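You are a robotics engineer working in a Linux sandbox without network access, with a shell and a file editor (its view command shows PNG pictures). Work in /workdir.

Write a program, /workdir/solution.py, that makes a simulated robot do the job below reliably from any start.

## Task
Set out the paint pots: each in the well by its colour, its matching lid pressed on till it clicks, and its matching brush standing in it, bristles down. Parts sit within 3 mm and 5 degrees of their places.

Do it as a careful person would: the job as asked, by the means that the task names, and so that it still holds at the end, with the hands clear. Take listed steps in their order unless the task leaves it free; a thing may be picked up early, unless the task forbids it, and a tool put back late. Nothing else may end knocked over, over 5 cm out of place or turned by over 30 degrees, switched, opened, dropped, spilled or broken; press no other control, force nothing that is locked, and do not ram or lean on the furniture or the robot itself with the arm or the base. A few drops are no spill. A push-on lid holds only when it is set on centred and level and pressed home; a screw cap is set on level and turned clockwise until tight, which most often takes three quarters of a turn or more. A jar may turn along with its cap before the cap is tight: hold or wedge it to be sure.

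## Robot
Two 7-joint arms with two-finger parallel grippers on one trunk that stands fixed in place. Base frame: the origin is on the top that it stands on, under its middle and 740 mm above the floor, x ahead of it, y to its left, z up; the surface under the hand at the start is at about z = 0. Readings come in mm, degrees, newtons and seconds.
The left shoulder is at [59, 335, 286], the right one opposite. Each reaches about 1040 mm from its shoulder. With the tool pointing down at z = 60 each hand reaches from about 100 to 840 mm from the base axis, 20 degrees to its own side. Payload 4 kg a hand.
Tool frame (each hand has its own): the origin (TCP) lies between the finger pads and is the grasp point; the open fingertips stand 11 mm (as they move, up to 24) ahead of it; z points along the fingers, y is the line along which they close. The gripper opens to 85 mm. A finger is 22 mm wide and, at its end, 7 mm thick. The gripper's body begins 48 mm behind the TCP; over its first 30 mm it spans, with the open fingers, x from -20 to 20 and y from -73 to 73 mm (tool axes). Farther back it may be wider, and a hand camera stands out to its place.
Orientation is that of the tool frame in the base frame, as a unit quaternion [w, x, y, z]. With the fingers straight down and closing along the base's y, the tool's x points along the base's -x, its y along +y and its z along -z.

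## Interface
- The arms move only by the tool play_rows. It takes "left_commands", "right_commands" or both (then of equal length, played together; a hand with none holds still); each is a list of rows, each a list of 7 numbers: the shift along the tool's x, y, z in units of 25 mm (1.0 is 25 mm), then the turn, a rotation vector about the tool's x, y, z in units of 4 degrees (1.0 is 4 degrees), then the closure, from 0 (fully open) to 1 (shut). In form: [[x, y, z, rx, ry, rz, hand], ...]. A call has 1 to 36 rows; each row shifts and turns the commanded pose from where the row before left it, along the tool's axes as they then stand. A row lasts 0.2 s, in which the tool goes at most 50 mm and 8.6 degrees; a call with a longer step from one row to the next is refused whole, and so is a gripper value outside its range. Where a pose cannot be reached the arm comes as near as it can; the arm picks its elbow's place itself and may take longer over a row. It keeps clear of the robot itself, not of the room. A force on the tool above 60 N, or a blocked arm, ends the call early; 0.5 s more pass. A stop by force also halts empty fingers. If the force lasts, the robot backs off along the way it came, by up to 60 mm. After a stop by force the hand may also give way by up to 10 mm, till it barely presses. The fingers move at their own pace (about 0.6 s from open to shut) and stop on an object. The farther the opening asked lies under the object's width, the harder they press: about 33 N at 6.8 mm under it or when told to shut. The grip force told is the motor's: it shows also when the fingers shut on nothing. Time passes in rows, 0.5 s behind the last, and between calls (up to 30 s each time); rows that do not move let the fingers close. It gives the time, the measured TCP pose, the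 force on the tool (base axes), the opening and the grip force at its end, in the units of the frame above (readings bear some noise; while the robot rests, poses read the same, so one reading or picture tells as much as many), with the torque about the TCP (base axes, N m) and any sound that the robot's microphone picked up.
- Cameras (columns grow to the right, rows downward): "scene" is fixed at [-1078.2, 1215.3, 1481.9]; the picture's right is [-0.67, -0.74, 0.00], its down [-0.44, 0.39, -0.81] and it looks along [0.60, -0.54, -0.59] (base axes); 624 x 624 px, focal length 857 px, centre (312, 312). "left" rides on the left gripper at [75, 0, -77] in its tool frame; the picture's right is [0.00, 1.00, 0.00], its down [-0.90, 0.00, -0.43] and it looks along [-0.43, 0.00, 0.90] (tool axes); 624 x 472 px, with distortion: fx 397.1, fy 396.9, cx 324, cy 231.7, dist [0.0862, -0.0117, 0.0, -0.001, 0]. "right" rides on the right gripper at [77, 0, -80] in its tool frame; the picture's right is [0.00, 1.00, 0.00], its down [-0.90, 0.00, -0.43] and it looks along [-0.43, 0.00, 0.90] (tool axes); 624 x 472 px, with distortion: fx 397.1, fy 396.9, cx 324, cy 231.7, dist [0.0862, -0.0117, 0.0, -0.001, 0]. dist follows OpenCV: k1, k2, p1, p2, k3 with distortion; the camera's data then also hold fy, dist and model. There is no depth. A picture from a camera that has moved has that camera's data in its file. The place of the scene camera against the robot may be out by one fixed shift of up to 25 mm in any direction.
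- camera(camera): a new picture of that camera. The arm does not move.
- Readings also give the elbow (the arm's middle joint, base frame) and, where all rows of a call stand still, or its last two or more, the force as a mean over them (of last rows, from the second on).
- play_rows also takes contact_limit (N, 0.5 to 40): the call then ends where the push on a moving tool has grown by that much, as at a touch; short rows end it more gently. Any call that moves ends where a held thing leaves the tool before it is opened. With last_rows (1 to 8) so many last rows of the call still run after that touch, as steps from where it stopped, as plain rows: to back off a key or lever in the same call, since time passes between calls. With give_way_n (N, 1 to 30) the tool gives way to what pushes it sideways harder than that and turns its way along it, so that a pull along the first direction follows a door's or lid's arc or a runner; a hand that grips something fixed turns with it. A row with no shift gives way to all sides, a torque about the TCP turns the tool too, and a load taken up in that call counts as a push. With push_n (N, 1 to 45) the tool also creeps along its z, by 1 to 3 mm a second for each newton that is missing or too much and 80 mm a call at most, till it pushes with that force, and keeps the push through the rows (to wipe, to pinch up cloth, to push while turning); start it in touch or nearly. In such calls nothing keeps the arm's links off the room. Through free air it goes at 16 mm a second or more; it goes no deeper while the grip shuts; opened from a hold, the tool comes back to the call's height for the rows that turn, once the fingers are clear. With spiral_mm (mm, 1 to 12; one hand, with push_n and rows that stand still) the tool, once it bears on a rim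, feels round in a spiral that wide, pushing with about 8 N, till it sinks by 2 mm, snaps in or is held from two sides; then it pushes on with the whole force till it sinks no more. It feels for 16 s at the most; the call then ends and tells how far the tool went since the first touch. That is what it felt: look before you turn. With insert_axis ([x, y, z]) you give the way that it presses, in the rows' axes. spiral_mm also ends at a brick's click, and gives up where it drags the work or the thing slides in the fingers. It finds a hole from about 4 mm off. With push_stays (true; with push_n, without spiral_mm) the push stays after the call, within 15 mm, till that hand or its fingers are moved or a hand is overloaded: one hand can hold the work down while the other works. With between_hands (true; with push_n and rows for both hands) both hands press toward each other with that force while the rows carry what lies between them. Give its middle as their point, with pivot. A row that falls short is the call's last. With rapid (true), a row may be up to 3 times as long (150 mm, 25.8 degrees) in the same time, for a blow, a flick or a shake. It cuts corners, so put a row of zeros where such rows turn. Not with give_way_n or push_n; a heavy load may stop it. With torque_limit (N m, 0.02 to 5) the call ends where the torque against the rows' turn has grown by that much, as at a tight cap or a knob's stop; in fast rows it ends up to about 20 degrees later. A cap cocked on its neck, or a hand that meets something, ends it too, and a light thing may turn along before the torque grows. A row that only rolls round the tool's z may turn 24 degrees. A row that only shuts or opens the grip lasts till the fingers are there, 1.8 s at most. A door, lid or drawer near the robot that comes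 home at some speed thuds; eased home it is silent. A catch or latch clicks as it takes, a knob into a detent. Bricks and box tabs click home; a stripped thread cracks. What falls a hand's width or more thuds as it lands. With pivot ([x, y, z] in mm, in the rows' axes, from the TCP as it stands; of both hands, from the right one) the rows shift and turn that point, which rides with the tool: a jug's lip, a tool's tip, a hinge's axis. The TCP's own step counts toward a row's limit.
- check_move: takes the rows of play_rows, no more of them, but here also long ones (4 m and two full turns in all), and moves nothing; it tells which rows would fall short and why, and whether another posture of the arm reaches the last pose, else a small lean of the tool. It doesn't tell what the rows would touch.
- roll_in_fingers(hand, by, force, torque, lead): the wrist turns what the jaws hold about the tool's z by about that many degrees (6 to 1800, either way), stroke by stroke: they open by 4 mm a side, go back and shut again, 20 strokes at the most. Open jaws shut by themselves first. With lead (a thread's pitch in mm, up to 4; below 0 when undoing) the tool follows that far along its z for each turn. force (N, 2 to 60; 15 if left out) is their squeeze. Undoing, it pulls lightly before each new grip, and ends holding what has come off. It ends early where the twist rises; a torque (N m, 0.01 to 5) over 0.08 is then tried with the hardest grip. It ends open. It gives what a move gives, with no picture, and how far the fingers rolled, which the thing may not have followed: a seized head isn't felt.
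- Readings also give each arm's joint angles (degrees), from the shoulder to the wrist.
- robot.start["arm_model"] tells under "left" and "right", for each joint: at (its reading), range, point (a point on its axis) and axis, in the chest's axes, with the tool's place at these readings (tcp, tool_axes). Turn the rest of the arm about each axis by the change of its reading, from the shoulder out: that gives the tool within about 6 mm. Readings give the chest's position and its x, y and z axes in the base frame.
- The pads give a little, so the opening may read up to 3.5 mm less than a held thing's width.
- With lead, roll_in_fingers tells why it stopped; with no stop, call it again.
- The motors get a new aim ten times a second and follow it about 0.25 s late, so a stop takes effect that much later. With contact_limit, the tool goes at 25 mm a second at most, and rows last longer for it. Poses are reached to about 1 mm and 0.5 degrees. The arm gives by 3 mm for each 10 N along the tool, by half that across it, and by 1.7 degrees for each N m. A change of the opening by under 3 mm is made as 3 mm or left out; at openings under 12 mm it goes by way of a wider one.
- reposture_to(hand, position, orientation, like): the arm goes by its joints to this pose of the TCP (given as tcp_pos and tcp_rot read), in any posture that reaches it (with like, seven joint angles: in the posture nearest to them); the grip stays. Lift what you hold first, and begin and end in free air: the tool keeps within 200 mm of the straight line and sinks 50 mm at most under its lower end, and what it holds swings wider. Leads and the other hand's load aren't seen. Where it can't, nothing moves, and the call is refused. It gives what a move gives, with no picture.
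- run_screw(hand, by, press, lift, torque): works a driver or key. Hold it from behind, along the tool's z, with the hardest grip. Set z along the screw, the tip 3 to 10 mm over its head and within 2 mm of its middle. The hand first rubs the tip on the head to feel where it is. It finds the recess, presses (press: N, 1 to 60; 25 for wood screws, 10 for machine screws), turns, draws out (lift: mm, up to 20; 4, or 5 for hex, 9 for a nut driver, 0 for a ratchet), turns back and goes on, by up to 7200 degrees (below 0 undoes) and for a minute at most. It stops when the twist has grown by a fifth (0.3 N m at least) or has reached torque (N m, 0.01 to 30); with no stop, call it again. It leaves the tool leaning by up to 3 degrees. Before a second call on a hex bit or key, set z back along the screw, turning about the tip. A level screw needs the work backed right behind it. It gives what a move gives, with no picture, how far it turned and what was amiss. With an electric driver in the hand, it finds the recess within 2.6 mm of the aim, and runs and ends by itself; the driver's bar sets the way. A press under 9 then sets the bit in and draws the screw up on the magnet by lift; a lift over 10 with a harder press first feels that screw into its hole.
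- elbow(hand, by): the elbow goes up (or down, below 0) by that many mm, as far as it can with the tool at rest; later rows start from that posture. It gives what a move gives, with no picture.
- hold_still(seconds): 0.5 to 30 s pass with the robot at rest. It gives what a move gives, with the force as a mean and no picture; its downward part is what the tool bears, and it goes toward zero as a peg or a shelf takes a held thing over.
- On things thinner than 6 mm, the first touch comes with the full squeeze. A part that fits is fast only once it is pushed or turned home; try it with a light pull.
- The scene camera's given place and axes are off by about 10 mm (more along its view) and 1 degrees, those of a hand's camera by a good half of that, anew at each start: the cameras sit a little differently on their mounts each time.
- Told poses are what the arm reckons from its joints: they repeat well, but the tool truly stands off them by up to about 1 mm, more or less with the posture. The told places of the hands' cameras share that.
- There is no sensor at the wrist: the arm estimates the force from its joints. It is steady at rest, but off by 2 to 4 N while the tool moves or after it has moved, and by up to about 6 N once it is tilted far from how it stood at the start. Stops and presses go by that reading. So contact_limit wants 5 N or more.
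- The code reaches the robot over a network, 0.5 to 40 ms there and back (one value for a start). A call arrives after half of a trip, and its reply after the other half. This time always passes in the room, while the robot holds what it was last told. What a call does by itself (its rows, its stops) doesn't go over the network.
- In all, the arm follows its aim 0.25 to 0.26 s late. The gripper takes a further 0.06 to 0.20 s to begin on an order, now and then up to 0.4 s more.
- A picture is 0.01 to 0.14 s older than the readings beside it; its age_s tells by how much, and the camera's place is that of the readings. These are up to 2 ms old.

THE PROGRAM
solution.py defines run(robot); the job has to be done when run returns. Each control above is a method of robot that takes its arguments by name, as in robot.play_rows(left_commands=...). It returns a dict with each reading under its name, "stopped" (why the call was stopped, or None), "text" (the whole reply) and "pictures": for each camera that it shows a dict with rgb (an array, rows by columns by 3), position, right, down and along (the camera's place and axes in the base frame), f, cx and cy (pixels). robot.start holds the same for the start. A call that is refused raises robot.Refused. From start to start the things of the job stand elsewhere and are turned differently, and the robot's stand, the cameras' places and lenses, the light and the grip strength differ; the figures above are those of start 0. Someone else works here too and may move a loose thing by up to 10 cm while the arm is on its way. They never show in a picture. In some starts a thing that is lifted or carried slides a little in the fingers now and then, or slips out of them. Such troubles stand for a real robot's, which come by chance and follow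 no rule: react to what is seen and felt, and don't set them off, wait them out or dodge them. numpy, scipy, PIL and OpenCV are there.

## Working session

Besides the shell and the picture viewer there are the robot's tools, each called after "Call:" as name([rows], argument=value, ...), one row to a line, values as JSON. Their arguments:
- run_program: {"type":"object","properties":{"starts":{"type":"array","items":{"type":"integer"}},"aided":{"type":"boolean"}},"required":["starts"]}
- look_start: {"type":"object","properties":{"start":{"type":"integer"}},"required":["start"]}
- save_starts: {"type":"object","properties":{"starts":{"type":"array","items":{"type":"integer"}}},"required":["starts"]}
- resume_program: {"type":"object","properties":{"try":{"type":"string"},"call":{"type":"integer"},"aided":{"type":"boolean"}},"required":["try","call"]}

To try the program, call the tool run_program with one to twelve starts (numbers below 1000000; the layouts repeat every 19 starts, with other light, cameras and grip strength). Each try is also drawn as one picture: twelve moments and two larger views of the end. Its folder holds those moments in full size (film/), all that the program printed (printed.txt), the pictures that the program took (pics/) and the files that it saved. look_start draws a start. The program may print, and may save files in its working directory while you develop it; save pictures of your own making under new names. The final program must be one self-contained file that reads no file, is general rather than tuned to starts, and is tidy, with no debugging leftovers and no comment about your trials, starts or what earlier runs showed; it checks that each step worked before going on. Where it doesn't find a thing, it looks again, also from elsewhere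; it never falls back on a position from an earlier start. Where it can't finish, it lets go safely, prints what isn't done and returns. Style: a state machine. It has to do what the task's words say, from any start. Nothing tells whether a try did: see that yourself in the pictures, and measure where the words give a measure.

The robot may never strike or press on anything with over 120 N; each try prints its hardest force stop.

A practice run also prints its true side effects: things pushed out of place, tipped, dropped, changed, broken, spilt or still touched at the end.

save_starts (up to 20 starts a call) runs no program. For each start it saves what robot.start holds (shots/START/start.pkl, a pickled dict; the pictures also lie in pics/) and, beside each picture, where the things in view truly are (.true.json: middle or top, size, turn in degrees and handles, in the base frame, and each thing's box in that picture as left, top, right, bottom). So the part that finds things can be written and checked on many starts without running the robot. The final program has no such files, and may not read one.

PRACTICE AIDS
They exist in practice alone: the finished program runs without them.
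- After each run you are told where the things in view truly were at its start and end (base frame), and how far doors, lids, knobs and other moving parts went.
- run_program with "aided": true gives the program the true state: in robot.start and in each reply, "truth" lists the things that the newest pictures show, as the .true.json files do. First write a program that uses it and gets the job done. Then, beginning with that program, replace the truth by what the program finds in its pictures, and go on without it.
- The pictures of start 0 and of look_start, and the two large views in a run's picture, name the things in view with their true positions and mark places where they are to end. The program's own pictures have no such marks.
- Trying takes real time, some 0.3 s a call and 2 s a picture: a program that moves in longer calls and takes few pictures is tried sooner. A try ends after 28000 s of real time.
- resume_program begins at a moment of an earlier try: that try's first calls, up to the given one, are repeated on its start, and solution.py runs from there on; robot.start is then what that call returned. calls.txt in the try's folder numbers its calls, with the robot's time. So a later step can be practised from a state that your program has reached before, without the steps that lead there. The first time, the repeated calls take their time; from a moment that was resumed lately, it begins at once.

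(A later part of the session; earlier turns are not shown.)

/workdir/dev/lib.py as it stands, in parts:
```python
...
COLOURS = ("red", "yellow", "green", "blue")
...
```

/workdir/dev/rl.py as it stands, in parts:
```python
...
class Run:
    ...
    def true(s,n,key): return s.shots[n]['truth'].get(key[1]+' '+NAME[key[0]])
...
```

```bash
cd /workdir; n=$(grep -n "FIND ('brush'" runs/011_start16/log.txt | head -1 | cut -d: -f1); tail -n +$n runs/011_start16/log.txt | cut -c1-165 | head -130
```

```text
FIND ('brush', 'red') cpu 32
  #321 t472 repo l  [472.2  92.2 414.3] F [-0.9 -1.5  1. ] w 42.3 0.0 
  #322 t475 repo l  [360.4 328.1 635.2] F [-2.2 -1.6 -2. ] w 42.3 0.1 
  #323 t478 repo r  [ 381.9 -387.5  198.1] F [-1.3  0.9  2.6] w 42.3 0.0 
  #324 t479 play r  [ 382.9 -387.4  198.1] F [-0.3  0.8  0.4] w 85.2 0.1 
   locate ('brush', 'red') pics [326] at [ 360.9 -411.3   23.6] ax [-48.4  30.6   1.1] moved [ 0.4 -0.6 -0.5] 1.0 score 0.92 ERR [-0.1 -0.3 -0.4] tilt 90
   plan left 22 -20 lean -60.0 cost 3.9 to [309.5 140.   96. ]
PICK ('brush', 'red') cpu 35
  #327 t485 repo r  [ 360.1 -329.1  635.7] F [-0.2  0.  -0.9] w 85.2 0.0 
  #328 t491 repo l  [560.8   4.6 466. ] F [-5.2 -1.  -1. ] w 42.3 0.0 
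  #329 t495 repo l  [ 317.8 -380.   119.2] F [-3.1 -0.5  0.5] w 42.3 0.0 
  #330 t496 play l  [ 316.8 -380.6  119.7] F [-2.7 -1.1 -0.4] w 32.5 0.1 
   pick ('brush', 'red') pics [326, 332] at [ 361.2 -410.9   24.3] ax [-48.8  30.1  -0.2] moved [0.2 0.4 0.7] 1.4 score 0.95 ERR [0.2 0.1 0.3] tilt 90
  #333 t498 play l  [ 315.7 -379.9   80.8] F [-3.8 -0.4  0.7] w 32.5 0.0 
  #334 t501 play l {'contact_limit': 7} [ 334.3 -393.7   41.9] F [-3.3  1.6  1.7] w 32.5 0.1 
  #335 t502 play l  [ 334.3 -393.8   42.1] F [-3.2  1.4  1.7] w 10.9 30.9 
  #336 t504 play l  [ 333.9 -393.4  120.4] F [-2.5 -2.1 -1.3] w 10.9 31.2 
CARRY ('brush', 'red') cpu 35
  #337 t507 repo l  [364.1 -77.2 281.5] F [-3.9 -0.9 -1.4] w 10.9 30.4 
  #338 t509 repo l  [324.8 149.  205.7] F [-0.1 -0.6  0.4] w 10.9 31.2 
  #339 t513 repo r  [419.6 -75.6 481.8] F [0.6 0.7 0.9] w 85.2 0.1 
  #340 t516 repo r  [205.7 167.4 304.9] F [-0.7  0.8  0.4] w 85.2 0.0 
  #341 t517 repo r  [205.7 167.5 224.1] F [-0.9  0.9  0.4] w 85.2 0.0 
   register 345 [-1.4 -0.2  0.4]
   register 347 [ 0.7 -0.3  0. ]
   inspect ('brush', 'red') pics [345, 347] at [309.2 140.2 173. ] ax [ 0.7 -0.1 57.3] moved [-0.1  0.3 -0.9] 0.7 score 0.86 ERR [ 0.2 -0.8 -1. ] tilt 1
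INSERT ('brush', 'red') cpu 37
  #348 t522 play l {'contact_limit': 8} [324.8 149.1 197.8] F [-0.7  1.9 -0.2] w 10.9 30.4 
   register 350 [-1.4 -0.5  0.5]
   register 352 [ 0.7 -0.3  0.1]
   inspect ('brush', 'red') pics [350, 352] at [309.5 140.4 165.6] ax [ 0.2 -0.2 57.3] moved [0.1 0.1 0.6] 0.2 score 0.90 ERR [-0.5 -0.6 -0.4] tilt 0
  #353 t525 play l  [324.9 148.9 194.3] F [-2.4  2.5  0.5] w 10.9 30.2 
  #354 t529 play l {'contact_limit': 6} [325.2 148.9 129.5] F [-2.2  1.2  1. ] w 10.9 30.4 stopped in row 18 (left hand): the force on the tool changed by as much as
RELEASE ('brush', 'red') cpu 37
  #355 t530 play l  [325.2 148.9 129.5] F [-2.2  1.3  0.7] w 32.5 0.1 
  #356 t532 play l  [359.2 168.6 152.6] F [-3.5 -0.3 -0.4] w 32.5 0.1 
CHECK ('brush', 'red') cpu 37
   register 358 [ 0.7 -0.3 -0. ]
   is_home ('brush', 'red') pics [358] at [309.7 140.6  89.5] ax [ 0.3  0.6 57.3] moved [ 0.3  0.6 -0.5] 0.7 score 0.81 ERR [-4.3  0.6 -8.5] tilt 2
CHOOSE  cpu 38
FIND ('brush', 'yellow') cpu 38
  SETBACK no free path for the left arm
RECOVER ('brush', 'yellow') cpu 39
MAP ('brush', 'yellow') cpu 39
  #359 t537 repo r  [430.7 -69.7 445.2] F [-0.9  0.2 -0.4] w 85.2 0.0 
  #360 t540 repo r  [ 360.4 -329.2  635.6] F [1.1 0.2 0. ] w 85.2 0.1 
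  #361 t544 repo l  [108.8 174.4 381.9] F [-0.6 -1.5 -0.4] w 32.5 0.1 
  #362 t546 play l  [108.9 174.4 381.8] F [-0.8 -1.5 -0.5] w 85.2 0.1 
  #365 t552 repo l  [170.3 376.1 380.8] F [-3.2 -1.7  0.2] w 85.2 0.0 
  #368 t555 repo l  [385.9 317.1 381.3] F [-0.7 -0.4  1. ] w 85.2 0.0 
  #371 t558 repo l  [479.5  81.2 381.5] F [-2.6 -0.6 -1.1] w 85.2 0.0 
  #374 t561 repo l  [655.4 287.7 381.3] F [-0.2 -1.7  1.3] w 85.2 0.1 
  #377 t565 repo l  [265.5  38.1 381. ] F [-2.8  0.7  0.5] w 85.2 0.0 
  #380 t571 repo l  [360.8 328.9 635.3] F [-1.9 -2.1 -2.3] w 85.2 0.0 
  #381 t573 repo r  [ 148.2 -151.5  380.8] F [ 1.2 -0.9  2. ] w 85.2 0.2 
  #384 t578 repo r  [ 201.  -365.2  382.2] F [0.  0.4 0.9] w 85.2 0.1 
  #387 t582 repo r  [ 419.4 -372.6  381.5] F [-1.5  1.3 -0.1] w 85.2 0.0 
  #390 t585 repo r  [ 531.4 -102.5  380.5] F [-2.   0.1  1. ] w 85.2 0.1 
  #393 t589 repo r  [ 677.  -337.7  381.3] F [-1.6  0.3  1. ] w 85.2 0.0 
  #396 t593 repo r  [321.9 -31.5 381.4] F [ 0.2 -0.2 -0.2] w 85.2 0.1 
  #399 t600 repo r  [ 411.7 -391.2  331.2] F [1.1 1.3 0. ] w 85.2 0.0 
  #402 t604 repo r  [471.3 -41.7 330.7] F [ 1.3 -0.9  0. ] w 85.2 0.1 
[ -56.  792. -576.  620.] [449.2  -3.8   7.5] [ 398.9 -347.4  -31.7] [553.6 -25.5   4.4] {'ybrush': ([439.0, -282.0, 25.0], 89), 'gbrush': ([387.0, -368.0, 25.0], 89
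CHOOSE  cpu 47
FIND ('brush', 'yellow') cpu 47
  #405 t612 repo r  [ 438.9 -250.4  199.2] F [-0.1  1.1  2.1] w 85.2 0.0 
   locate ('brush', 'yellow') pics [407] at [ 439.5 -282.8   24.8] ax [-48.7  30.1  -0. ] moved [ 0.5 -0.5  0.1] 0.1 score 0.96 ERR [-0.5  0.2  0.8] tilt 90
   plan left 22 -11 lean -75.0 cost 3.4 to [309.5  60.   96. ]
PICK ('brush', 'yellow') cpu 50
  #408 t618 repo r  [ 360.8 -328.7  635.4] F [-0.9  0.7 -1. ] w 85.2 0.0 
  #409 t622 repo l  [549.9  52.2 453.6] F [-2.6  0.7  1.1] w 85.2 0.1 
  #410 t626 repo l  [ 409.4 -262.2  118.5] F [-3.5 -0.2  0.1] w 85.2 0.2 
  #411 t627 play l  [ 409.5 -261.9  119.5] F [-3.7 -0.1 -0.3] w 31.6 0.1 
   pick ('brush', 'yellow') pics [407, 413] at [ 440.1 -283.2   24.9] ax [-48.7  30.1  -0. ] moved [ 0.6 -0.4  0.1] 0.0 score 0.98 ERR [ 0.1 -0.2  0.9] tilt 90
  #414 t630 play l  [ 410.2 -262.4   79.3] F [-4.   0.7  1.2] w 31.6 0.1 
  #415 t632 play l {'contact_limit': 7} [ 419.4 -269.8   36.3] F [-2.1  1.6  1.8] w 31.6 0.1 
  #416 t633 play l  [ 419.4 -269.8   36.3] F [-2.   1.5  1.5] w 10.9 30.7 
  #417 t636 play l  [ 419.2 -270.3  119.6] F [-2.6 -1.1 -0.2] w 10.9 30.6 
CARRY ('brush', 'yellow') cpu 50
  #418 t639 repo l  [347.1 -76.4 258.6] F [-3.2 -3.6 -1.3] w 10.9 30.7 
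  #419 t641 repo l  [299.7  54.1 197.2] F [-1.9 -3.   0.7] w 10.9 30.7 
  #420 t649 repo r  [401.    8.3 225.2] F [ 0.9 -0.6  0.2] w 85.2 0.0 
   register 424 [0. 0. 0.]
   register 426 [ 0.5 -0.  -0. ]
   inspect ('brush', 'yellow') pics [424, 426] at [308.4  60.9 170.5] ax [-0.4  0.  57.3] moved [-1.3  0.8 -2.1] 0.2 score 0.75 ERR [-1.6  0.9 -2.5] tilt 0
INSERT ('brush', 'yellow') cpu 51
  #427 t654 play l {'contact_limit': 8} [301.   53.7 191.8] F [-2.5 -0.3  0.4] w 10.9 30.8 
   register 429 [0. 0. 0.]
   register 431 [ 0.4 -0.  -0.1]
   inspect ('brush', 'yellow') pics [429, 431] at [309.4  60.2 166.3] ax [-0.6  0.1 57.3] moved [-0.2 -0.1  1.3] 0.3 score 0.76 ERR [-1.6  1.2 -0.7] tilt 0
  #432 t657 play l  [301.1  53.7 187.7] F [-3.7 -0.7  0.1] w 10.9 31.0 
  #433 t662 play l {'contact_limit': 6} [301.2  53.9 122.3] F [-3.4 -0.6  4.7] w 10.9 31.0 stopped in row 18 (left hand): the force on the tool changed by as much as
RELEASE ('brush', 'yellow') cpu 51
  #434 t663 play l  [301.2  53.9 122.2] F [-3.6 -0.4  4.2] w 32.0 0.1 
  #435 t664 play l  [263.   31.3 134.1] F [-2.7 -0.8  0.1] w 32.0 0.1 
  #436 t665 play l  [262.6  31.5 168.9] F [-3.3  0.1 -2. ] w 32.0 0.0 
CHECK ('brush', 'yellow') cpu 51
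   register 438 [ 0.4  0.  -0.1]
   is_home ('brush', 'yellow') pics [438] at [308.5  58.2  80.8] ax [-2.  -3.7 57.1] moved [-1.  -1.9 -9.2] 4.2 score 0.74 ERR [  2.5   0.2 -17.2] tilt 4
  #439 t674 repo r  [ 360.8 -328.9  635.4] F [ 0.3  2.5 -0.7] w 85.2 0.1 
  #440 t677 repo l  [276.5   4.6 245.1] F [-0.9  0.9 -2.2] w 32.0 0.1 
  #441 t678 play l  [276.4   4.5 245.2] F [-0.8  0.9 -2.5] w 85.2 0.1 
   register 443 [-0.2  0.3  0.2]
   is_home ('brush', 'yellow') pics [443] at [306.8  61.3  91.6] ax [-2.   1.9 57.2] moved [-2.7  1.3  1.6] 2.7 score 0.93 ERR [ 0.8  3.3 -6.4] tilt 4
CHOOSE  cpu 52
FIND ('brush', 'green') cpu 52
  #444 t683 repo l  [360.2 329.1 635.9] F [-1.8 -0.2 -1.2] w 85.2 0.1 
  #445 t686 repo r  [ 402.8 -339.2  198.2] F [ 1.9 -0.1  2.4] w 85.2 0.1 
   locate ('brush', 'green') pics [447] at [ 387.2 -368.1   24.3] ax [-48.5  30.4   0.6] moved [ 0.4 -0.2 -0.3] 0.5 score 0.88 ERR [-0.8 -0.1  0.3] tilt 90
   locate ('brush', 'green') pics [447] at [ 347.3 -344.2   23.7] ax [ 49.2 -29.4   0.4] moved [-1.8  1.2 -0.3] 1.0 score 0.56 ERR [-40.7  23.8  -0.3] tilt 90
   plan left 22 -11 lean -75.0 cost 3.6 to [309.5 -20.   96. ]
PICK ('brush', 'green') cpu 54
  #448 t691 repo r  [ 360.8 -328.5  635.2] F [-0.8  0.1 -0.6] w 85.2 0.0 
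  #449 t695 repo l  [519.3  46.6 445.7] F [-2.6 -0.1  0.5] w 85.2 0.1 
  #450 t698 repo l  [ 331.  -257.5  120.6] F [-2.9 -0.4  1.5] w 85.2 0.1 
  #451 t700 repo l  [ 357.7 -347.4  118.8] F [-2.6  0.9  0.4] w 85.2 0.0 
  #452 t701 play l  [ 357.6 -347.7  119.6] F [-2.3  1.  -0.2] w 32.8 0.2 
   pick ('brush', 'green') pics [447, 454] at [ 387.6 -368.    24.5] ax [-48.7  30.1  -0.1] moved [0.4 0.1 0.3] 0.8 score 0.93 ERR [-0.4  0.   0.5] tilt 90
  #455 t704 play l  [ 357.5 -347.4   79.1] F [-1.4 -0.3  0.2] w 32.8 0.1 
  #456 t706 play l {'contact_limit': 7} [ 366.2 -354.7   35.2] F [-2.1  0.7  0.4] w 32.8 0.1 
  #457 t708 play l  [ 366.1 -354.6   34.9] F [-2.3  0.5  0.9] w 10.9 30.8 
  #458 t709 play l  [ 365.4 -354.7  119.9] F [-1.9 -1.2 -1.2] w 10.9 30.7 
CARRY ('brush', 'green') cpu 54
  #459 t713 repo l  [368.5 -96.5 224.9] F [-1.8 -3.4 -0.9] w 10.9 31.1 
  #460 t715 repo l  [299.8 -23.4 199.6] F [-2.3 -0.9 -0.1] w 10.9 30.6 
  #461 t723 repo r  [384.3 -93.1 224.8] F [ 0.  -0.5  0. ] w 85.2 0.1 
   register 465 [0. 0. 0.]
   register 467 [ 0.9 -0.5  0.7]
   inspect ('brush', 'green') pics [465, 467] at [308.7 -18.9 171.7] ax [-0.2 -0.1 57.3] moved [-0.6  0.9 -2.2] 0.2 score 0.81 ERR [-0.3  1.1 -2.3] tilt 0
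INSERT ('brush', 'green') cpu 55
```

View /workdir/runs/011_start16/film.png

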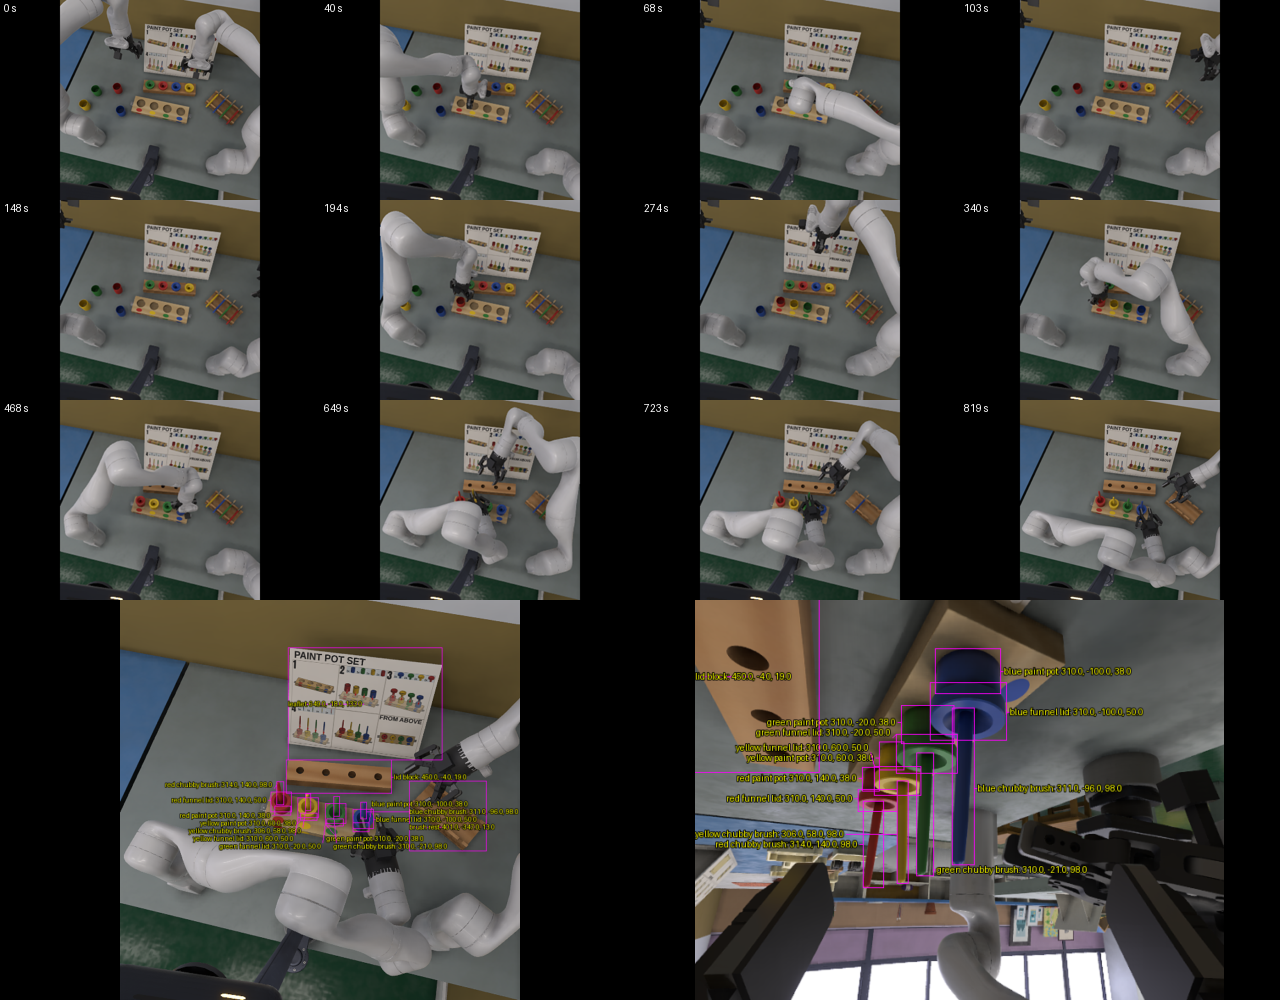

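```bash
cd /workdir/dev; cat > t21.py <<'P'
from rl import *
for d in sys.argv[1:]:
    r=Run(d)
    for c in COLOURS:
        last=None; o=[]
        for n in r.shots:
            t=r.true(n,('brush',c))
            if t and t['tilt']<45:
                v=(t['centre'],t['tilt'],t['foot_top_z'],t['yaw'])
                if v!=last: o.append(f'{n}:{[int(x) for x in v[0]]} t{v[1]} {v[2]} y{v[3]}')
                last=v
        print(d,c,*o,sep=' | ')
P
python3 t21.py 011_start16 011_start3; n=$(grep -n "FIND ('brush'" ../runs/011_start3/log.txt | head -1 | cut -d: -f1); tail -n +$n ../runs/011_start3/log.txt | grep -A4 -E "^RELEASE|plan |SETBACK" -B1 | grep -E "#|plan|SETB" | cut -c1-125; grep -o '"[a-z_]*"' ../shots/16/pics/000_scene.true.json | sort | uniq -c
```

```text
011_start16 | red | 343:[309, 141, 174] t1 [94.0, 254.0] y-52.0 | 350:[310, 141, 166] t0 [86.0, 246.0] y-52.0 | 358:[314, 140, 98] t2 [18.0, 178.0] y-52.0
011_start16 | yellow | 422:[310, 60, 173] t0 [93.0, 253.0] y128.0 | 429:[311, 59, 167] t0 [87.0, 247.0] y128.0 | 438:[306, 58, 98] t4 [18.0, 178.0] y129.0
011_start16 | green | 463:[310, -20, 174] t0 [94.0, 254.0] y119.0 | 467:[309, -20, 174] t0 [94.0, 254.0] y119.0 | 470:[311, -21, 168] t0 [88.0, 248.0] y120.0 | 475:[311, -21, 167] t0 [87.0, 247.0] y120.0 | 484:[310, -21, 98] t0 [18.0, 178.0] y120.0
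011_start16 | blue | 509:[310, -100, 174] t0 [94.0, 254.0] y97.0 | 516:[310, -101, 167] t0 [87.0, 247.0] y97.0 | 525:[311, -96, 98] t3 [18.0, 178.0] y97.0
011_start3 | red | 354:[311, 141, 174] t1 [94.0, 254.0] y-15.0 | 361:[309, 140, 165] t0 [85.0, 246.0] y-15.0 | 363:[309, 140, 165] t0 [85.0, 245.0] y-15.0 | 370:[309, 140, 98] t1 [18.0, 178.0] y-15.0
011_start3 | yellow | 389:[310, 60, 173] t1 [92.0, 253.0] y126.0 | 396:[310, 60, 166] t0 [86.0, 246.0] y126.0 | 405:[309, 60, 98] t0 [18.0, 178.0] y127.0
011_start3 | green | 475:[309, -20, 173] t0 [93.0, 253.0] y136.0 | 482:[309, -21, 165] t0 [85.0, 245.0] y136.0 | 491:[308, -20, 98] t0 [18.0, 178.0] y136.0
011_start3 | blue | 558:[308, -100, 172] t1 [91.0, 252.0] y85.0 | 560:[308, -100, 171] t1 [91.0, 252.0] y85.0 | 562:[308, -100, 172] t1 [91.0, 252.0] y85.0 | 565:[309, -100, 165] t0 [85.0, 245.0] y85.0 | 574:[309, -97, 98] t2 [18.0, 178.0] y85.0
   plan left 22 -11 lean -90.0 cost 3.9 to [309.9 140.4  96. ]
  #338 t541 repo r  [ 359.9 -328.8  635.3] F [-0.6 -2.2  1. ] w 85.2 0.1 
  #339 t545 repo l  [355.3 149.4 250.8] F [-2.4  2.5 -2.9] w 41.6 0.1 
  #340 t551 repo l  [ 206.1 -353.8  117.7] F [-3.7  0.5 -2.4] w 41.6 0.0 
  #365 t586 play l {'contact_limit': 6} [312.4 149.8 121.9] F [-1.6  2.8 -2.2] w 10.8 41.9 stopped in row 18 (left hand): the
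  #366 t586 play l  [312.4 149.8 121.8] F [-1.8  2.7 -2.9] w 32.0 0.1 
  #367 t588 play l  [328.8 192.3 121.7] F [-0.8  2.3 -2.9] w 32.0 0.1 
  #368 t589 play l  [329.  192.6 195.8] F [-1.5  1.  -1.1] w 32.0 0.2 
   plan left 22 -11 lean -75.0 cost 4.1 to [309.9  60.4  96. ]
  #375 t605 repo r  [ 360.2 -329.1  635.6] F [ 1.4 -1.3  1.4] w 85.2 0.0 
  #376 t611 repo l  [455.9  24.5 418.8] F [-2.6  2.1 -1.5] w 32.0 0.1 
  #377 t616 repo l  [ 178.2 -205.2  119.9] F [-2.2  1.8 -0.8] w 32.0 0.1 
  #400 t652 play l {'contact_limit': 6} [300.3  54.7 124. ] F [-4.7  4.  -3.3] w 10.8 42.1 stopped in row 18 (left hand): the
  #401 t653 play l  [300.3  54.7 123.9] F [-4.9  3.9 -3.9] w 32.0 0.0 
  #402 t654 play l  [262.8  32.7 135.8] F [-5.4  3.  -3.8] w 32.0 0.1 
  #403 t655 play l  [263.2  33.3 167.5] F [-6.5  3.4 -3.3] w 32.0 0.1 
  SETBACK no free path for the left arm
  #406 t659 repo l  [ 245.8 -106.3  217.9] F [-2.1  3.3 -2.9] w 32.0 0.2 
  #407 t661 repo l  [270.8 127.4 399.7] F [-2.4  1.8 -4.3] w 32.0 0.1 
   plan left 22 -11 lean -90.0 cost 4.8 to [309.9 -19.6  96. ]
  #459 t751 repo r  [ 360.  -328.3  635. ] F [ 0.6 -2.8 -0.7] w 85.2 0.0 
  #460 t755 repo l  [527.2  76.9 467.8] F [-2.7  1.7 -1.8] w 85.2 0.2 
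  #461 t760 repo l  [ 409.2 -195.8  145.9] F [-1.   1.3 -0.9] w 85.2 0.0 
  #486 t797 play l {'contact_limit': 6} [299.4 -25.5 121.8] F [-3.5  3.9 -4.7] w 10.4 41.5 stopped in row 18 (left hand): the
  #487 t798 play l  [299.5 -25.5 121.7] F [-3.6  3.7 -5.2] w 32.0 0.0 
  #488 t799 play l  [260.5 -48.5 121.9] F [-5.6  4.4 -5. ] w 32.0 0.0 
  #489 t801 play l  [260.5 -48.  196.9] F [-4.2  3.8 -4.6] w 32.0 0.1 
  SETBACK reposture_to was refused: it found no way there; nothing moved
  SETBACK reposture_to was refused: it found no way there; nothing moved
  SETBACK reposture_to was refused: it found no way there; nothing moved
  #492 t804 repo l  [256.4  60.9 267.4] F [-4.5  1.8 -5.1] w 32.0 0.1 
  #493 t809 repo l  [360.1 328.6 635.1] F [-3.1  1.7 -2.3] w 32.0 0.0 
   plan left 22 -20 lean -75.0 cost 4.8 to [309.8 -99.6  96. ]
  #544 t896 repo r  [ 359.9 -329.5  635.9] F [ 1.  -1.2 -0.1] w 85.2 0.1 
  #545 t902 repo l  [475.6  18.6 426.1] F [-1.2  1.2 -1.4] w 85.2 0.1 
  #546 t908 repo l  [ 179.5 -244.6  122.9] F [-1.7  2.2 -1. ] w 85.2 0.3 
  #569 t945 play l {'contact_limit': 6} [ 292.5 -106.2  127.4] F [-4.   4.5 -1.9] w 10.8 41.3 stopped in row 18 (left hand): 
  #570 t946 play l  [ 292.5 -106.2  127.3] F [-3.4  4.6 -2.8] w 32.4 0.0 
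  #571 t948 play l  [ 251.5 -120.8  139.2] F [-3.9  3.7 -4. ] w 32.4 0.1 
  #572 t949 play l  [ 251.5 -121.   168.1] F [-3.5  5.7 -5.3] w 32.4 0.1 
     15 "box"
     15 "centre"
     15 "foot_top_z"
      1 "leaflet"
     15 "name"
     15 "size"
      1 "things"
     15 "tilt"
      1 "time_s"
     15 "yaw"
```

```bash
cd /workdir; for d in 011_start16 011_start3; do grep -E "plan |CHANGE|push_n|SETBACK|inspect \('(pot|lid)|press \(" runs/$d/log.txt | sed -E 's/pics \[[0-9, ]*\] at \[[^]]*\]//; s/\[[-0-9. ]*\] F/F/' | cut -c1-150 | head -64; echo; done
```

```text
   plan left 20 -6 lean -15.0 cost 1.2 to [309.5 140.   38. ]
   inspect ('pot', 'red')  ax [-0.1  0.3 57.3] moved [-1.3  0.4 -0.3] 0.2 score 0.97 ERR [-0.6  0.3  0.3] tilt 0
   inspect ('pot', 'red')  ax [-0.  -0.1 57.3] moved [-0.3 -0.4  0.2] 0.4 score 0.96 ERR [-0.  -0.8 -0.7] tilt 0
   plan left 20 -6 lean -15.0 cost 1.6 to [309.5  60.   38. ]
   inspect ('pot', 'yellow')  ax [-0.  -0.  57.3] moved [-0.4  0.4  0.4] 0.1 score 0.97 ERR [-0.2  0.3  0.6] tilt 0
   inspect ('pot', 'yellow')  ax [-0.  -0.  57.3] moved [-0.4  0.   0.2] 0.0 score 0.97 ERR [0.2 0.9 0.3] tilt 0
   plan left 20 -6 lean -15.0 cost 1.5 to [309.5 -20.   38. ]
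   inspect ('pot', 'green')  ax [-0.3  0.1 57.3] moved [-0.4  0.8  0.2] 0.1 score 0.97 ERR [ 0.3 -0.5 -0.1] tilt 0
   inspect ('pot', 'green')  ax [-0.3  0.  57.3] moved [-0.2 -0.6 -0.1] 0.1 score 0.96 ERR [-0.8 -0.1 -0.6] tilt 0
   plan right 20 0 lean 0.0 cost 0.7 to [ 309.5 -100.    38. ]
   inspect ('pot', 'blue')  ax [ 0.3  0.2 57.3] moved [0.1 0.6 1.6] 0.4 score 0.85 ERR [0.4 0.4 1.4] tilt 0
   inspect ('pot', 'blue')  ax [-0.3  0.1 57.3] moved [0.2 0.3 0.2] 0.1 score 0.81 ERR [-0.6  0.3  1.3] tilt 1
   plan right 16 -14.5 lean 0.0 cost 2.8 to [309.5 140.   50.5]
   inspect ('lid', 'red')  ax [-0.1 -0.1 57.3] moved [0.4 0.4 0.2] 0.2 score 0.92 ERR [-0.4 -0.3 -0.1] tilt 0
   inspect ('lid', 'red')  ax [-0.3 -0.3 57.3] moved [0.2 0.2 1. ] 0.1 score 0.86 ERR [-0.2  0.5  0.6] tilt 0
   press ('lid', 'red')  ax [-0.  -0.4 57.3] moved [0.3 0.7 0.3] 0.4 score 0.78 ERR [-0.2  0.7  0.8] tilt 0
  #216 t338 play r {'push_n': 22} F [-4.3 -6.7 21.9] w 39.6 3.1  heard: snap
   plan right 16 -14.5 lean 0.0 cost 2.9 to [309.5  60.   50.5]
   inspect ('lid', 'yellow')  ax [ 0.4  0.  57.3] moved [0.5 0.1 0.8] 0.4 score 0.87 ERR [-0.6  0.8  0.5] tilt 0
   inspect ('lid', 'yellow')  ax [-0.3 -0.1 57.3] moved [0.2 0.2 2.1] 0.3 score 0.81 ERR [-0.2 -0.1  1.2] tilt 0
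   press ('lid', 'yellow')  ax [-0.  -0.1 57.3] moved [-0.4  0.2  0.5] 0.1 score 0.80 ERR [0.1 0.2 1. ] tilt 0
  #249 t380 play r {'push_n': 22} F [-4.  -3.6 22.5] w 39.6 3.5  heard: snap
   plan left 16 -14.5 lean 0.0 cost 2.9 to [309.5 -20.   50.5]
   inspect ('lid', 'green')  ax [-0.1 -0.1 57.3] moved [0.3 1.  0.6] 0.2 score 0.92 ERR [-0.4  0.6  0.2] tilt 0
   inspect ('lid', 'green')  ax [-0.2  0.2 57.3] moved [-0.4 -0.5  0.6] 0.2 score 0.87 ERR [-0.5 -0.1  0.4] tilt 0
   press ('lid', 'green')  ax [-0.   0.2 57.3] moved [-0.2 -0.1  0.8] 0.3 score 0.89 ERR [-0.7 -0.1  1.3] tilt 0
  #283 t426 play l {'push_n': 22} F [-5.4  2.1 21.7] w 40.0 4.6  heard: snap
   plan left 16 -14.5 lean 0.0 cost 2.8 to [ 309.5 -100.    50.5]
   inspect ('lid', 'blue')  ax [-0.2  0.  57.3] moved [-0.4  0.8  1. ] 0.2 score 0.88 ERR [-0.9 -0.3  1.2] tilt 0
   inspect ('lid', 'blue')  ax [-0.1  0.3 57.3] moved [-0.5 -0.7  0.6] 0.2 score 0.87 ERR [-0.7  0.2  1.5] tilt 0
   press ('lid', 'blue')  ax [ 0.2  0.1 57.3] moved [-0.3 -0.7  1.4] 0.2 score 0.89 ERR [-0.8 -0.7  1.9] tilt 0
  #316 t465 play l {'push_n': 22} F [-6.7  2.5 23.2] w 40.0 4.6  heard: snap
   plan left 22 -20 lean -60.0 cost 3.9 to [309.5 140.   96. ]
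  SETBACK no free path for the left arm
   plan left 22 -11 lean -75.0 cost 3.4 to [309.5  60.   96. ]
   plan left 22 -11 lean -75.0 cost 3.6 to [309.5 -20.   96. ]
   plan left 22 -11 lean -75.0 cost 3.8 to [ 309.5 -100.    96. ]

   plan right 20 0 lean 0.0 cost 0.5 to [309.9 140.4  38. ]
   inspect ('pot', 'red')  ax [-0.6 -0.3 57.3] moved [-0.   1.1  1.8] 0.6 score 0.95 ERR [-1.1 -0.1  2.5] tilt 0
   inspect ('pot', 'red')  ax [-0.2 -0.  57.3] moved [ 0.2 -0.1  0.3] 0.1 score 0.93 ERR [-1.5  0.3  2.2] tilt 0
   plan left 20 0 lean 0.0 cost 1.0 to [309.9  60.4  38. ]
   inspect ('pot', 'yellow')  ax [-0.3 -0.  57.3] moved [-0.1  0.2  0.5] 0.1 score 0.97 ERR [-0.4  0.5  0.6] tilt 0
   inspect ('pot', 'yellow')  ax [-0.4 -0.  57.3] moved [-0.2  0.   0.1] 0.2 score 0.96 ERR [-0.1  0.2  0.4] tilt 0
   plan left 20 -6 lean -15.0 cost 1.5 to [309.9 -19.6  38. ]
   inspect ('pot', 'green')  ax [-0.3 -0.  57.3] moved [ 0.1 -0.3  0.7] 0.2 score 0.97 ERR [ 0.4 -0.   0.5] tilt 0
   inspect ('pot', 'green')  ax [ 0.1  0.2 57.3] moved [0.5 0.  0.3] 0.1 score 0.95 ERR [0.3 0.5 0.1] tilt 0
   plan right 20 0 lean 0.0 cost 0.8 to [309.8 -99.6  38. ]
   inspect ('pot', 'blue')  ax [ 0.2 -0.2 57.3] moved [-0.8  1.1 -0.1] 0.3 score 0.94 ERR [0.2 1.2 0.2] tilt 0
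   inspect ('pot', 'blue')  ax [-0.2  0.2 57.3] moved [-0.2 -0.  -0.1] 0.1 score 0.91 ERR [0.4 0.8 0.7] tilt 0
   plan right 16 -14.5 lean 0.0 cost 2.8 to [309.9 140.4  50.5]
   inspect ('lid', 'red')  ax [-0.2  0.3 57.3] moved [ 0.2 -0.6  0.8] 0.3 score 0.84 ERR [ 0.3 -1.   1.1] tilt 0
   inspect ('lid', 'red')  ax [ 0.1 -0.  57.3] moved [ 0.  -0.3  3.8] 0.1 score 0.78 ERR [ 0.9 -1.1  1.2] tilt 0
   inspect ('lid', 'red')  ax [ 0.1 -0.1 57.3] moved [-0.1  0.4 -0.4] 0.0 score 0.79 ERR [ 0.8 -1.4  1.2] tilt 0
   press ('lid', 'red')  ax [ 0.2 -0.  57.3] moved [ 0.3 -0.2  0.1] 0.2 score 0.85 ERR [ 0.2 -0.8  0.6] tilt 0
  #226 t371 play r {'push_n': 22} F [-1.7 -6.8 21.8] w 36.4 4.9  heard: snap
   plan right 16 -4 lean 0.0 cost 1.3 to [309.9  60.4  50.5]
   inspect ('lid', 'yellow')  ax [ 0.1  0.1 57.3] moved [0.2 0.3 0.1] 0.3 score 0.77 ERR [ 0.3  0.  -0.3] tilt 0
   inspect ('lid', 'yellow')  ax [-0.5 -0.2 57.3] moved [ 0.3 -0.4  0.8] 0.3 score 0.77 ERR [ 0.9 -0.5  0.7] tilt 1
   press ('lid', 'yellow')  ax [ 0.2 -0.  57.3] moved [0.2 0.  0.4] 0.2 score 0.79 ERR [0.1 0.5 0.9] tilt 0
  #259 t415 play r {'push_n': 22} F [ 0.5 -4.2 19. ] w 37.6 2.7  heard: snap
   plan left 16 -14.5 lean 0.0 cost 2.9 to [309.9 -19.6  50.5]
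   inspect ('lid', 'green')  ax [ 0.4  0.1 57.3] moved [-0.  -0.4  0.5] 0.1 score 0.91 ERR [0.7 0.7 0.2] tilt 0
   inspect ('lid', 'green')  ax [-0.3 -0.1 57.3] moved [-0.2  0.3  1.2] 0.1 score 0.91 ERR [0.1 0.6 1.2] tilt 0
   press ('lid', 'green')  ax [-0.1 -0.4 57.3] moved [ 0.4 -0.   0.5] 0.5 score 0.85 ERR [0.3 1.4 1. ] tilt 0
  #294 t475 play l {'push_n': 22} F [-1.1  6.  23.1] w 39.2 4.8  heard: snap
   plan left 16 -14.5 lean 0.0 cost 2.8 to [309.8 -99.6  50.5]
   inspect ('lid', 'blue')  ax [-0.1 -0.4 57.3] moved [0.4 0.8 1.5] 0.5 score 0.91 ERR [0.7 1.2 1.8] tilt 0
   inspect ('lid', 'blue')  ax [-0.3 -0.  57.3] moved [-0.4  0.1  0.2] 0.2 score 0.87 ERR [0.6 2.1 1. ] tilt 0
   press ('lid', 'blue')  ax [ 0.1 -0.1 57.3] moved [-0.3  0.5  0.1] 0.1 score 0.84 ERR [-0.4  0.9  0.6] tilt 0
  #327 t515 play l {'push_n': 22} F [-1.   2.  19.7] w 37.2 2.6  heard: snap
   plan left 22 -11 lean -90.0 cost 3.9 to [309.9 140.4  96. ]
   plan left 22 -11 lean -75.0 cost 4.1 to [309.9  60.4  96. ]
  SETBACK no free path for the left arm
   plan left 22 -11 lean -90.0 cost 4.8 to [309.9 -19.6  96. ]
  SETBACK reposture_to was refused: it found no way there; nothing moved
  SETBACK reposture_to was refused: it found no way there; nothing moved
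  SETBACK reposture_to was refused: it found no way there; nothing moved
   plan left 22 -20 lean -75.0 cost 4.8 to [309.8 -99.6  96. ]
```

```bash
cd /workdir; ls; ls dev; wc -l dev/s*.py; cat dev/build.sh; cat dev/s1_base.py
```

```text
dev
pics
runs
shots
solution.py
start0
v
ba0.py
base0.py
build.sh
c1.py
dbg.py
e.py
ed.py
fake.py
kin0.py
kin1.py
lib.py
mont.py
ov.py
p1.py
p2.py
p3.py
p4.py
p5.py
rl.py
s1_base.py
s2_arm.py
s3_plan.py
s4_vision.py
s5_body.py
s6_job.py
t1.py
t10.py
t11.py
t12.py
t13.py
t14.py
t15.py
t16.py
t17.py
t18.py
t19.py
t2.py
t20.py
t21.py
t3.py
t4.py
t5.py
t6.py
t6b.py
t7.py
t8.py
t9.py
tab.py
truth.py
u.py
  237 dev/s1_base.py
  151 dev/s2_arm.py
  189 dev/s3_plan.py
  499 dev/s4_vision.py
  164 dev/s5_body.py
  378 dev/s6_job.py
 1618 total
#!/bin/bash
# usage: build.sh [extra dev files appended]
cd /workdir
python3 - "$@" <<'P'
import sys,glob
fs=sorted(glob.glob('dev/s[0-9]_*.py'))+sys.argv[1:]
open('solution.py','w').write('\n\n\n'.join(open(f).read().strip('\n') for f in fs)+'\n')
open('dev/lib.py','w').write('\n\n\n'.join(open(f).read().strip('\n') for f in sorted(glob.glob('dev/s[0-9]_*.py')))+'\n')
P
python3 -c "import ast;ast.parse(open('/workdir/solution.py').read())"; wc -l solution.py
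"""Set out the paint pots: pots into their wells, lids pressed on, brushes stood in them.

The hand cameras are calibrated on the tray and map the table.  Each part is then found, picked
with a grasp that is planned together with its placement, measured in the fingers, placed and
checked.  The state machine that does this is the class Job at the end of the file.
Lengths are in mm and angles in degrees, in the robot's base frame.
"""
from collections import Counter
from dataclasses import dataclass, field
from enum import Enum, auto
from itertools import combinations, product

import cv2
import numpy as np
from scipy.sparse.csgraph import dijkstra
from scipy.spatial.transform import Rotation

HANDS = ("left", "right")
KINDS = ("pot", "lid", "brush")
COLOURS = ("red", "yellow", "green", "blue")
UP = np.array([0.0, 0.0, 1.0])

# ---------------------------------------------------------------- dimensions of the paint set

TRAY_TOP, WELL_FLOOR, WELL_RADIUS, WELL_PITCH = 28.0, 8.0, 25.4, 80.0
TRAY_NEAR, TRAY_FAR, TRAY_HALF = -60.0, 40.0, 165.0     # the tray's sides, from the row of wells
DOT_OFFSET, DOT_SIZE = -44.0, (10.5, 17.0)              # the colour spot beside each well
BLOCK_SIZE = (70.0, 320.0, 38.0)
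REST_SIZE, REST_PLATE, REST_RAIL = (110.0, 200.0, 26.0), 6.0, 45.0
LEAFLET_HALF, LEAFLET_HIGH, LEAFLET_LEAN, LEAFLET_DEEP = 210.0, 265.0, 125.0, 195.0

# Every part is turned about one axis, which points up when the part is in its place.  It is
# given as cylinders (from, to, radius) along that axis, measured from the part's middle.
SHAPE = {
    "pot": [(-30.0, 30.0, 25.0)],
    "lid": [(9.5, 22.5, 28.3), (-22.5, 9.5, 8.8)],
    "brush": [(-80.0, 80.0, 5.5)],
}
HOME_HEIGHT = {"pot": WELL_FLOOR + 30.0, "lid": WELL_FLOOR + 42.5, "brush": WELL_FLOOR + 82.0}


# ---------------------------------------------------------------- geometry

def unit(v):
    return v / np.maximum(np.linalg.norm(v, axis=-1, keepdims=True), 1e-9)


def turn(axis, degrees):
    """Rotation matrices about an axis; both arguments may be arrays."""
    vector = np.asarray(axis, float) * np.radians(np.asarray(degrees, float))[..., None]
    return Rotation.from_rotvec(vector.reshape(-1, 3)).as_matrix().reshape(vector.shape[:-1] + (3, 3))


def apply(matrix, vector):
    return np.einsum("...ij,...j->...i", matrix, vector)


def angle(a, b):
    return np.degrees(np.arccos(np.clip(np.sum(unit(a) * unit(b), axis=-1), -1, 1)))


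def across(axis):
    """Two unit vectors square to an axis, the first one level."""
    level = np.cross(UP, axis)
    level = unit(level) if np.linalg.norm(level) > 1e-3 else np.array([0.0, 1.0, 0.0])
    return level, np.cross(axis, level)


def swing(a, b):
    """The least rotation that takes direction a to direction b."""
    normal = np.cross(a, b)
    return turn(unit(normal) if np.linalg.norm(normal) > 1e-9 else across(a)[0], angle(a, b))


def tool_axes(yaw, tilt=0.0):
    """Tool axes with level jaws.  At yaw 0 the camera is on the robot's side; tilt lifts it."""
    return turn(UP, yaw) @ turn([0, 1, 0], tilt) @ np.diag([-1.0, 1.0, -1.0])


def grid(*values):
    """All combinations of the values, one flat array for each."""
    return [g.ravel() for g in np.meshgrid(*values, indexing="ij")]


@dataclass
class Pose:
    """Where a part is: its middle and the direction of its axis."""
    centre: np.ndarray
    axis: np.ndarray

    def at(self, along):
        return self.centre + along * self.axis

    def raised(self, height):
        return Pose(self.centre + height * UP, self.axis)

    def tilt(self):
        return angle(self.axis, UP)

    def seen_from(self, position, axes):
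        return Pose(axes.T @ (self.centre - position), axes.T @ self.axis)

    def carried_to(self, position, axes):
        return Pose(position + axes @ self.centre, axes @ self.axis)


def on_table(place, points):
    """Points given in the frame of a thing that stands at place = (x, y, yaw)."""
    return np.asarray(points, float) @ turn(UP, place[2]).T + [place[0], place[1], 0.0]


class Box:
    def __init__(self, place, low, high):
        low, high = np.array(low, float), np.array(high, float)
        self.axes, self.half = turn(UP, place[2]), (high - low) / 2
        self.centre = on_table(place, (low + high) / 2)
        self.extent = np.abs(self.axes) @ self.half

    def corners(self):
        return self.centre + (np.transpose(grid([-1, 1], [-1, 1], [-1, 1])) * self.half) @ self.axes.T

    def distance(self, points):
        over = np.abs((points - self.centre) @ self.axes) - self.half
        return np.linalg.norm(np.maximum(over, 0), axis=-1) + np.minimum(over.max(axis=-1), 0)


class Wedge(Box):
    """The leaflet: a box cut off by the leaning front sheet, whose foot is at the place."""

    def __init__(self, place):
        super().__init__(place, (0, -LEAFLET_HALF, 0), (LEAFLET_DEEP, LEAFLET_HALF, LEAFLET_HIGH))
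        self.foot = on_table(place, (0, 0, 0))
        self.normal = self.axes @ unit(np.array([-LEAFLET_HIGH, 0, LEAFLET_LEAN]))

    def corners(self):
        corners = super().corners()
        return corners + np.outer(np.maximum((corners - self.foot) @ self.normal, 0) / -(self.normal @ self.axes[:, 0]), self.axes[:, 0])

    def distance(self, points):
        return np.maximum(super().distance(points), (points - self.foot) @ self.normal)


class Cylinder:
    def __init__(self, a, b, radius):
        a, b = np.array(a, float), np.array(b, float)
        self.centre, self.axis, self.radius = (a + b) / 2, unit(b - a), radius
        self.half = np.linalg.norm(b - a) / 2
        self.extent = np.abs(b - a) / 2 + radius

    def distance(self, points):
        offset = points - self.centre
        along = offset @ self.axis
        radial = np.sqrt(np.maximum(np.sum(offset * offset, axis=-1) - along * along, 0)) - self.radius
        axial = np.abs(along) - self.half
        return np.hypot(np.maximum(radial, 0), np.maximum(axial, 0)) + np.minimum(np.maximum(radial, axial), 0)


def part_solids(kind, pose):
    return [Cylinder(pose.at(a), pose.at(b), r) for a, b, r in SHAPE[kind]]


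def part_points(kind, pose):
    """Points all over a part's surface."""
    u, v = across(pose.axis)
    points = []
    for a, b, r in SHAPE[kind]:
        s, t = grid(np.linspace(a, b, int((b - a) / 12) + 2), np.linspace(0, 2 * np.pi, int(r / 2) + 4, endpoint=False))
        points.append(pose.centre + np.outer(s, pose.axis) + r * (np.outer(np.cos(t), u) + np.outer(np.sin(t), v)))
    return np.vstack(points)


def distance_to(solids, points, reach=30.0):
    """Distance from each point to the nearest solid, cut off at reach (which may be an array)."""
    flat = points.reshape(-1, 3)
    result = np.broadcast_to(reach, points.shape[:-1]).astype(float).ravel()
    for solid in solids:
        near = np.flatnonzero(np.abs(flat[:, 2] - solid.centre[2]) < solid.extent[2] + result)
        for k in (1, 0):
            near = near[np.abs(flat[near, k] - solid.centre[k]) < solid.extent[k] + result[near]]
        if len(near):
            result[near] = np.minimum(result[near], solid.distance(flat[near]))
    return result.reshape(points.shape[:-1])


@dataclass
class Scene:
    """What is known of the table.  Parts are keyed by (kind, colour)."""
    tray: np.ndarray = None
    block: np.ndarray = None
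    rest: np.ndarray = None
    leaflet: np.ndarray = None
    table: np.ndarray = field(default_factory=lambda: np.array([[0.0, 720.0], [-480.0, 480.0]]))    # its x and y bounds
    wells: dict = field(default_factory=dict)       # colour -> offset along the row
    parts: dict = field(default_factory=dict)
    done: set = field(default_factory=set)          # the parts that were seen to be in their places

    def well(self, colour, height):
        return on_table(self.tray, (0, self.wells[colour], height))

    def home(self, key):
        return Pose(self.well(key[1], HOME_HEIGHT[key[0]]), UP)

    def furniture(self):
        """The solids on the table that are not parts."""
        solids = []
        if self.tray is not None:
            solids.append(Box(self.tray, (TRAY_NEAR, -TRAY_HALF, 0), (TRAY_FAR, TRAY_HALF, TRAY_TOP)))
            solids.append(Box(self.tray, (-22, -TRAY_HALF - 20, 0), (2, TRAY_HALF + 20, 6)))
        if self.block is not None:
            x, y, z = BLOCK_SIZE
            solids.append(Box(self.block, (-x / 2, -y / 2, 0), (x / 2, y / 2, z)))
        if self.rest is not None:
            x, y, z = REST_SIZE
            solids.append(Box(self.rest, (-x / 2, -y / 2, 0), (x / 2, y / 2, REST_PLATE)))
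            solids += [Box(self.rest, (s - 5, -y / 2, 0), (s + 5, y / 2, z)) for s in (-REST_RAIL, REST_RAIL)]
        if self.leaflet is not None:
            solids.append(Wedge(self.leaflet))
        return solids

    def things(self, without=()):
        solids = self.furniture()
        for key, pose in self.parts.items():
            if key not in without:
                solids += part_solids(key[0], pose)
        return solids

    def room(self, floor=0.0):
        """The table (up to the height floor), the walls at two of its edges, and the robot's mast."""
        origin, far = (0, 0, 0), 3000
        solids = [Box(origin, (-far, -far, -far), (far, far, floor)),
                  Box(origin, (-far, -far, 0), (far, self.table[1, 0], far)),
                  Box(origin, (self.table[0, 1], -far, 0), (far, far, far)),
                  Cylinder((0, 0, 0), (0, 0, 100), 52), Box(origin, (-105, -35, 60), (65, 35, 115)),
                  Cylinder((0, 0, 100), (-190, 0, 760), 28), Box(origin, (-260, -90, 720), (-40, 90, 1100))]
        if self.leaflet is None:
            solids.append(Box(origin, (440, -far, 0), (far, far, LEAFLET_HIGH + 10)))
        return solids
```

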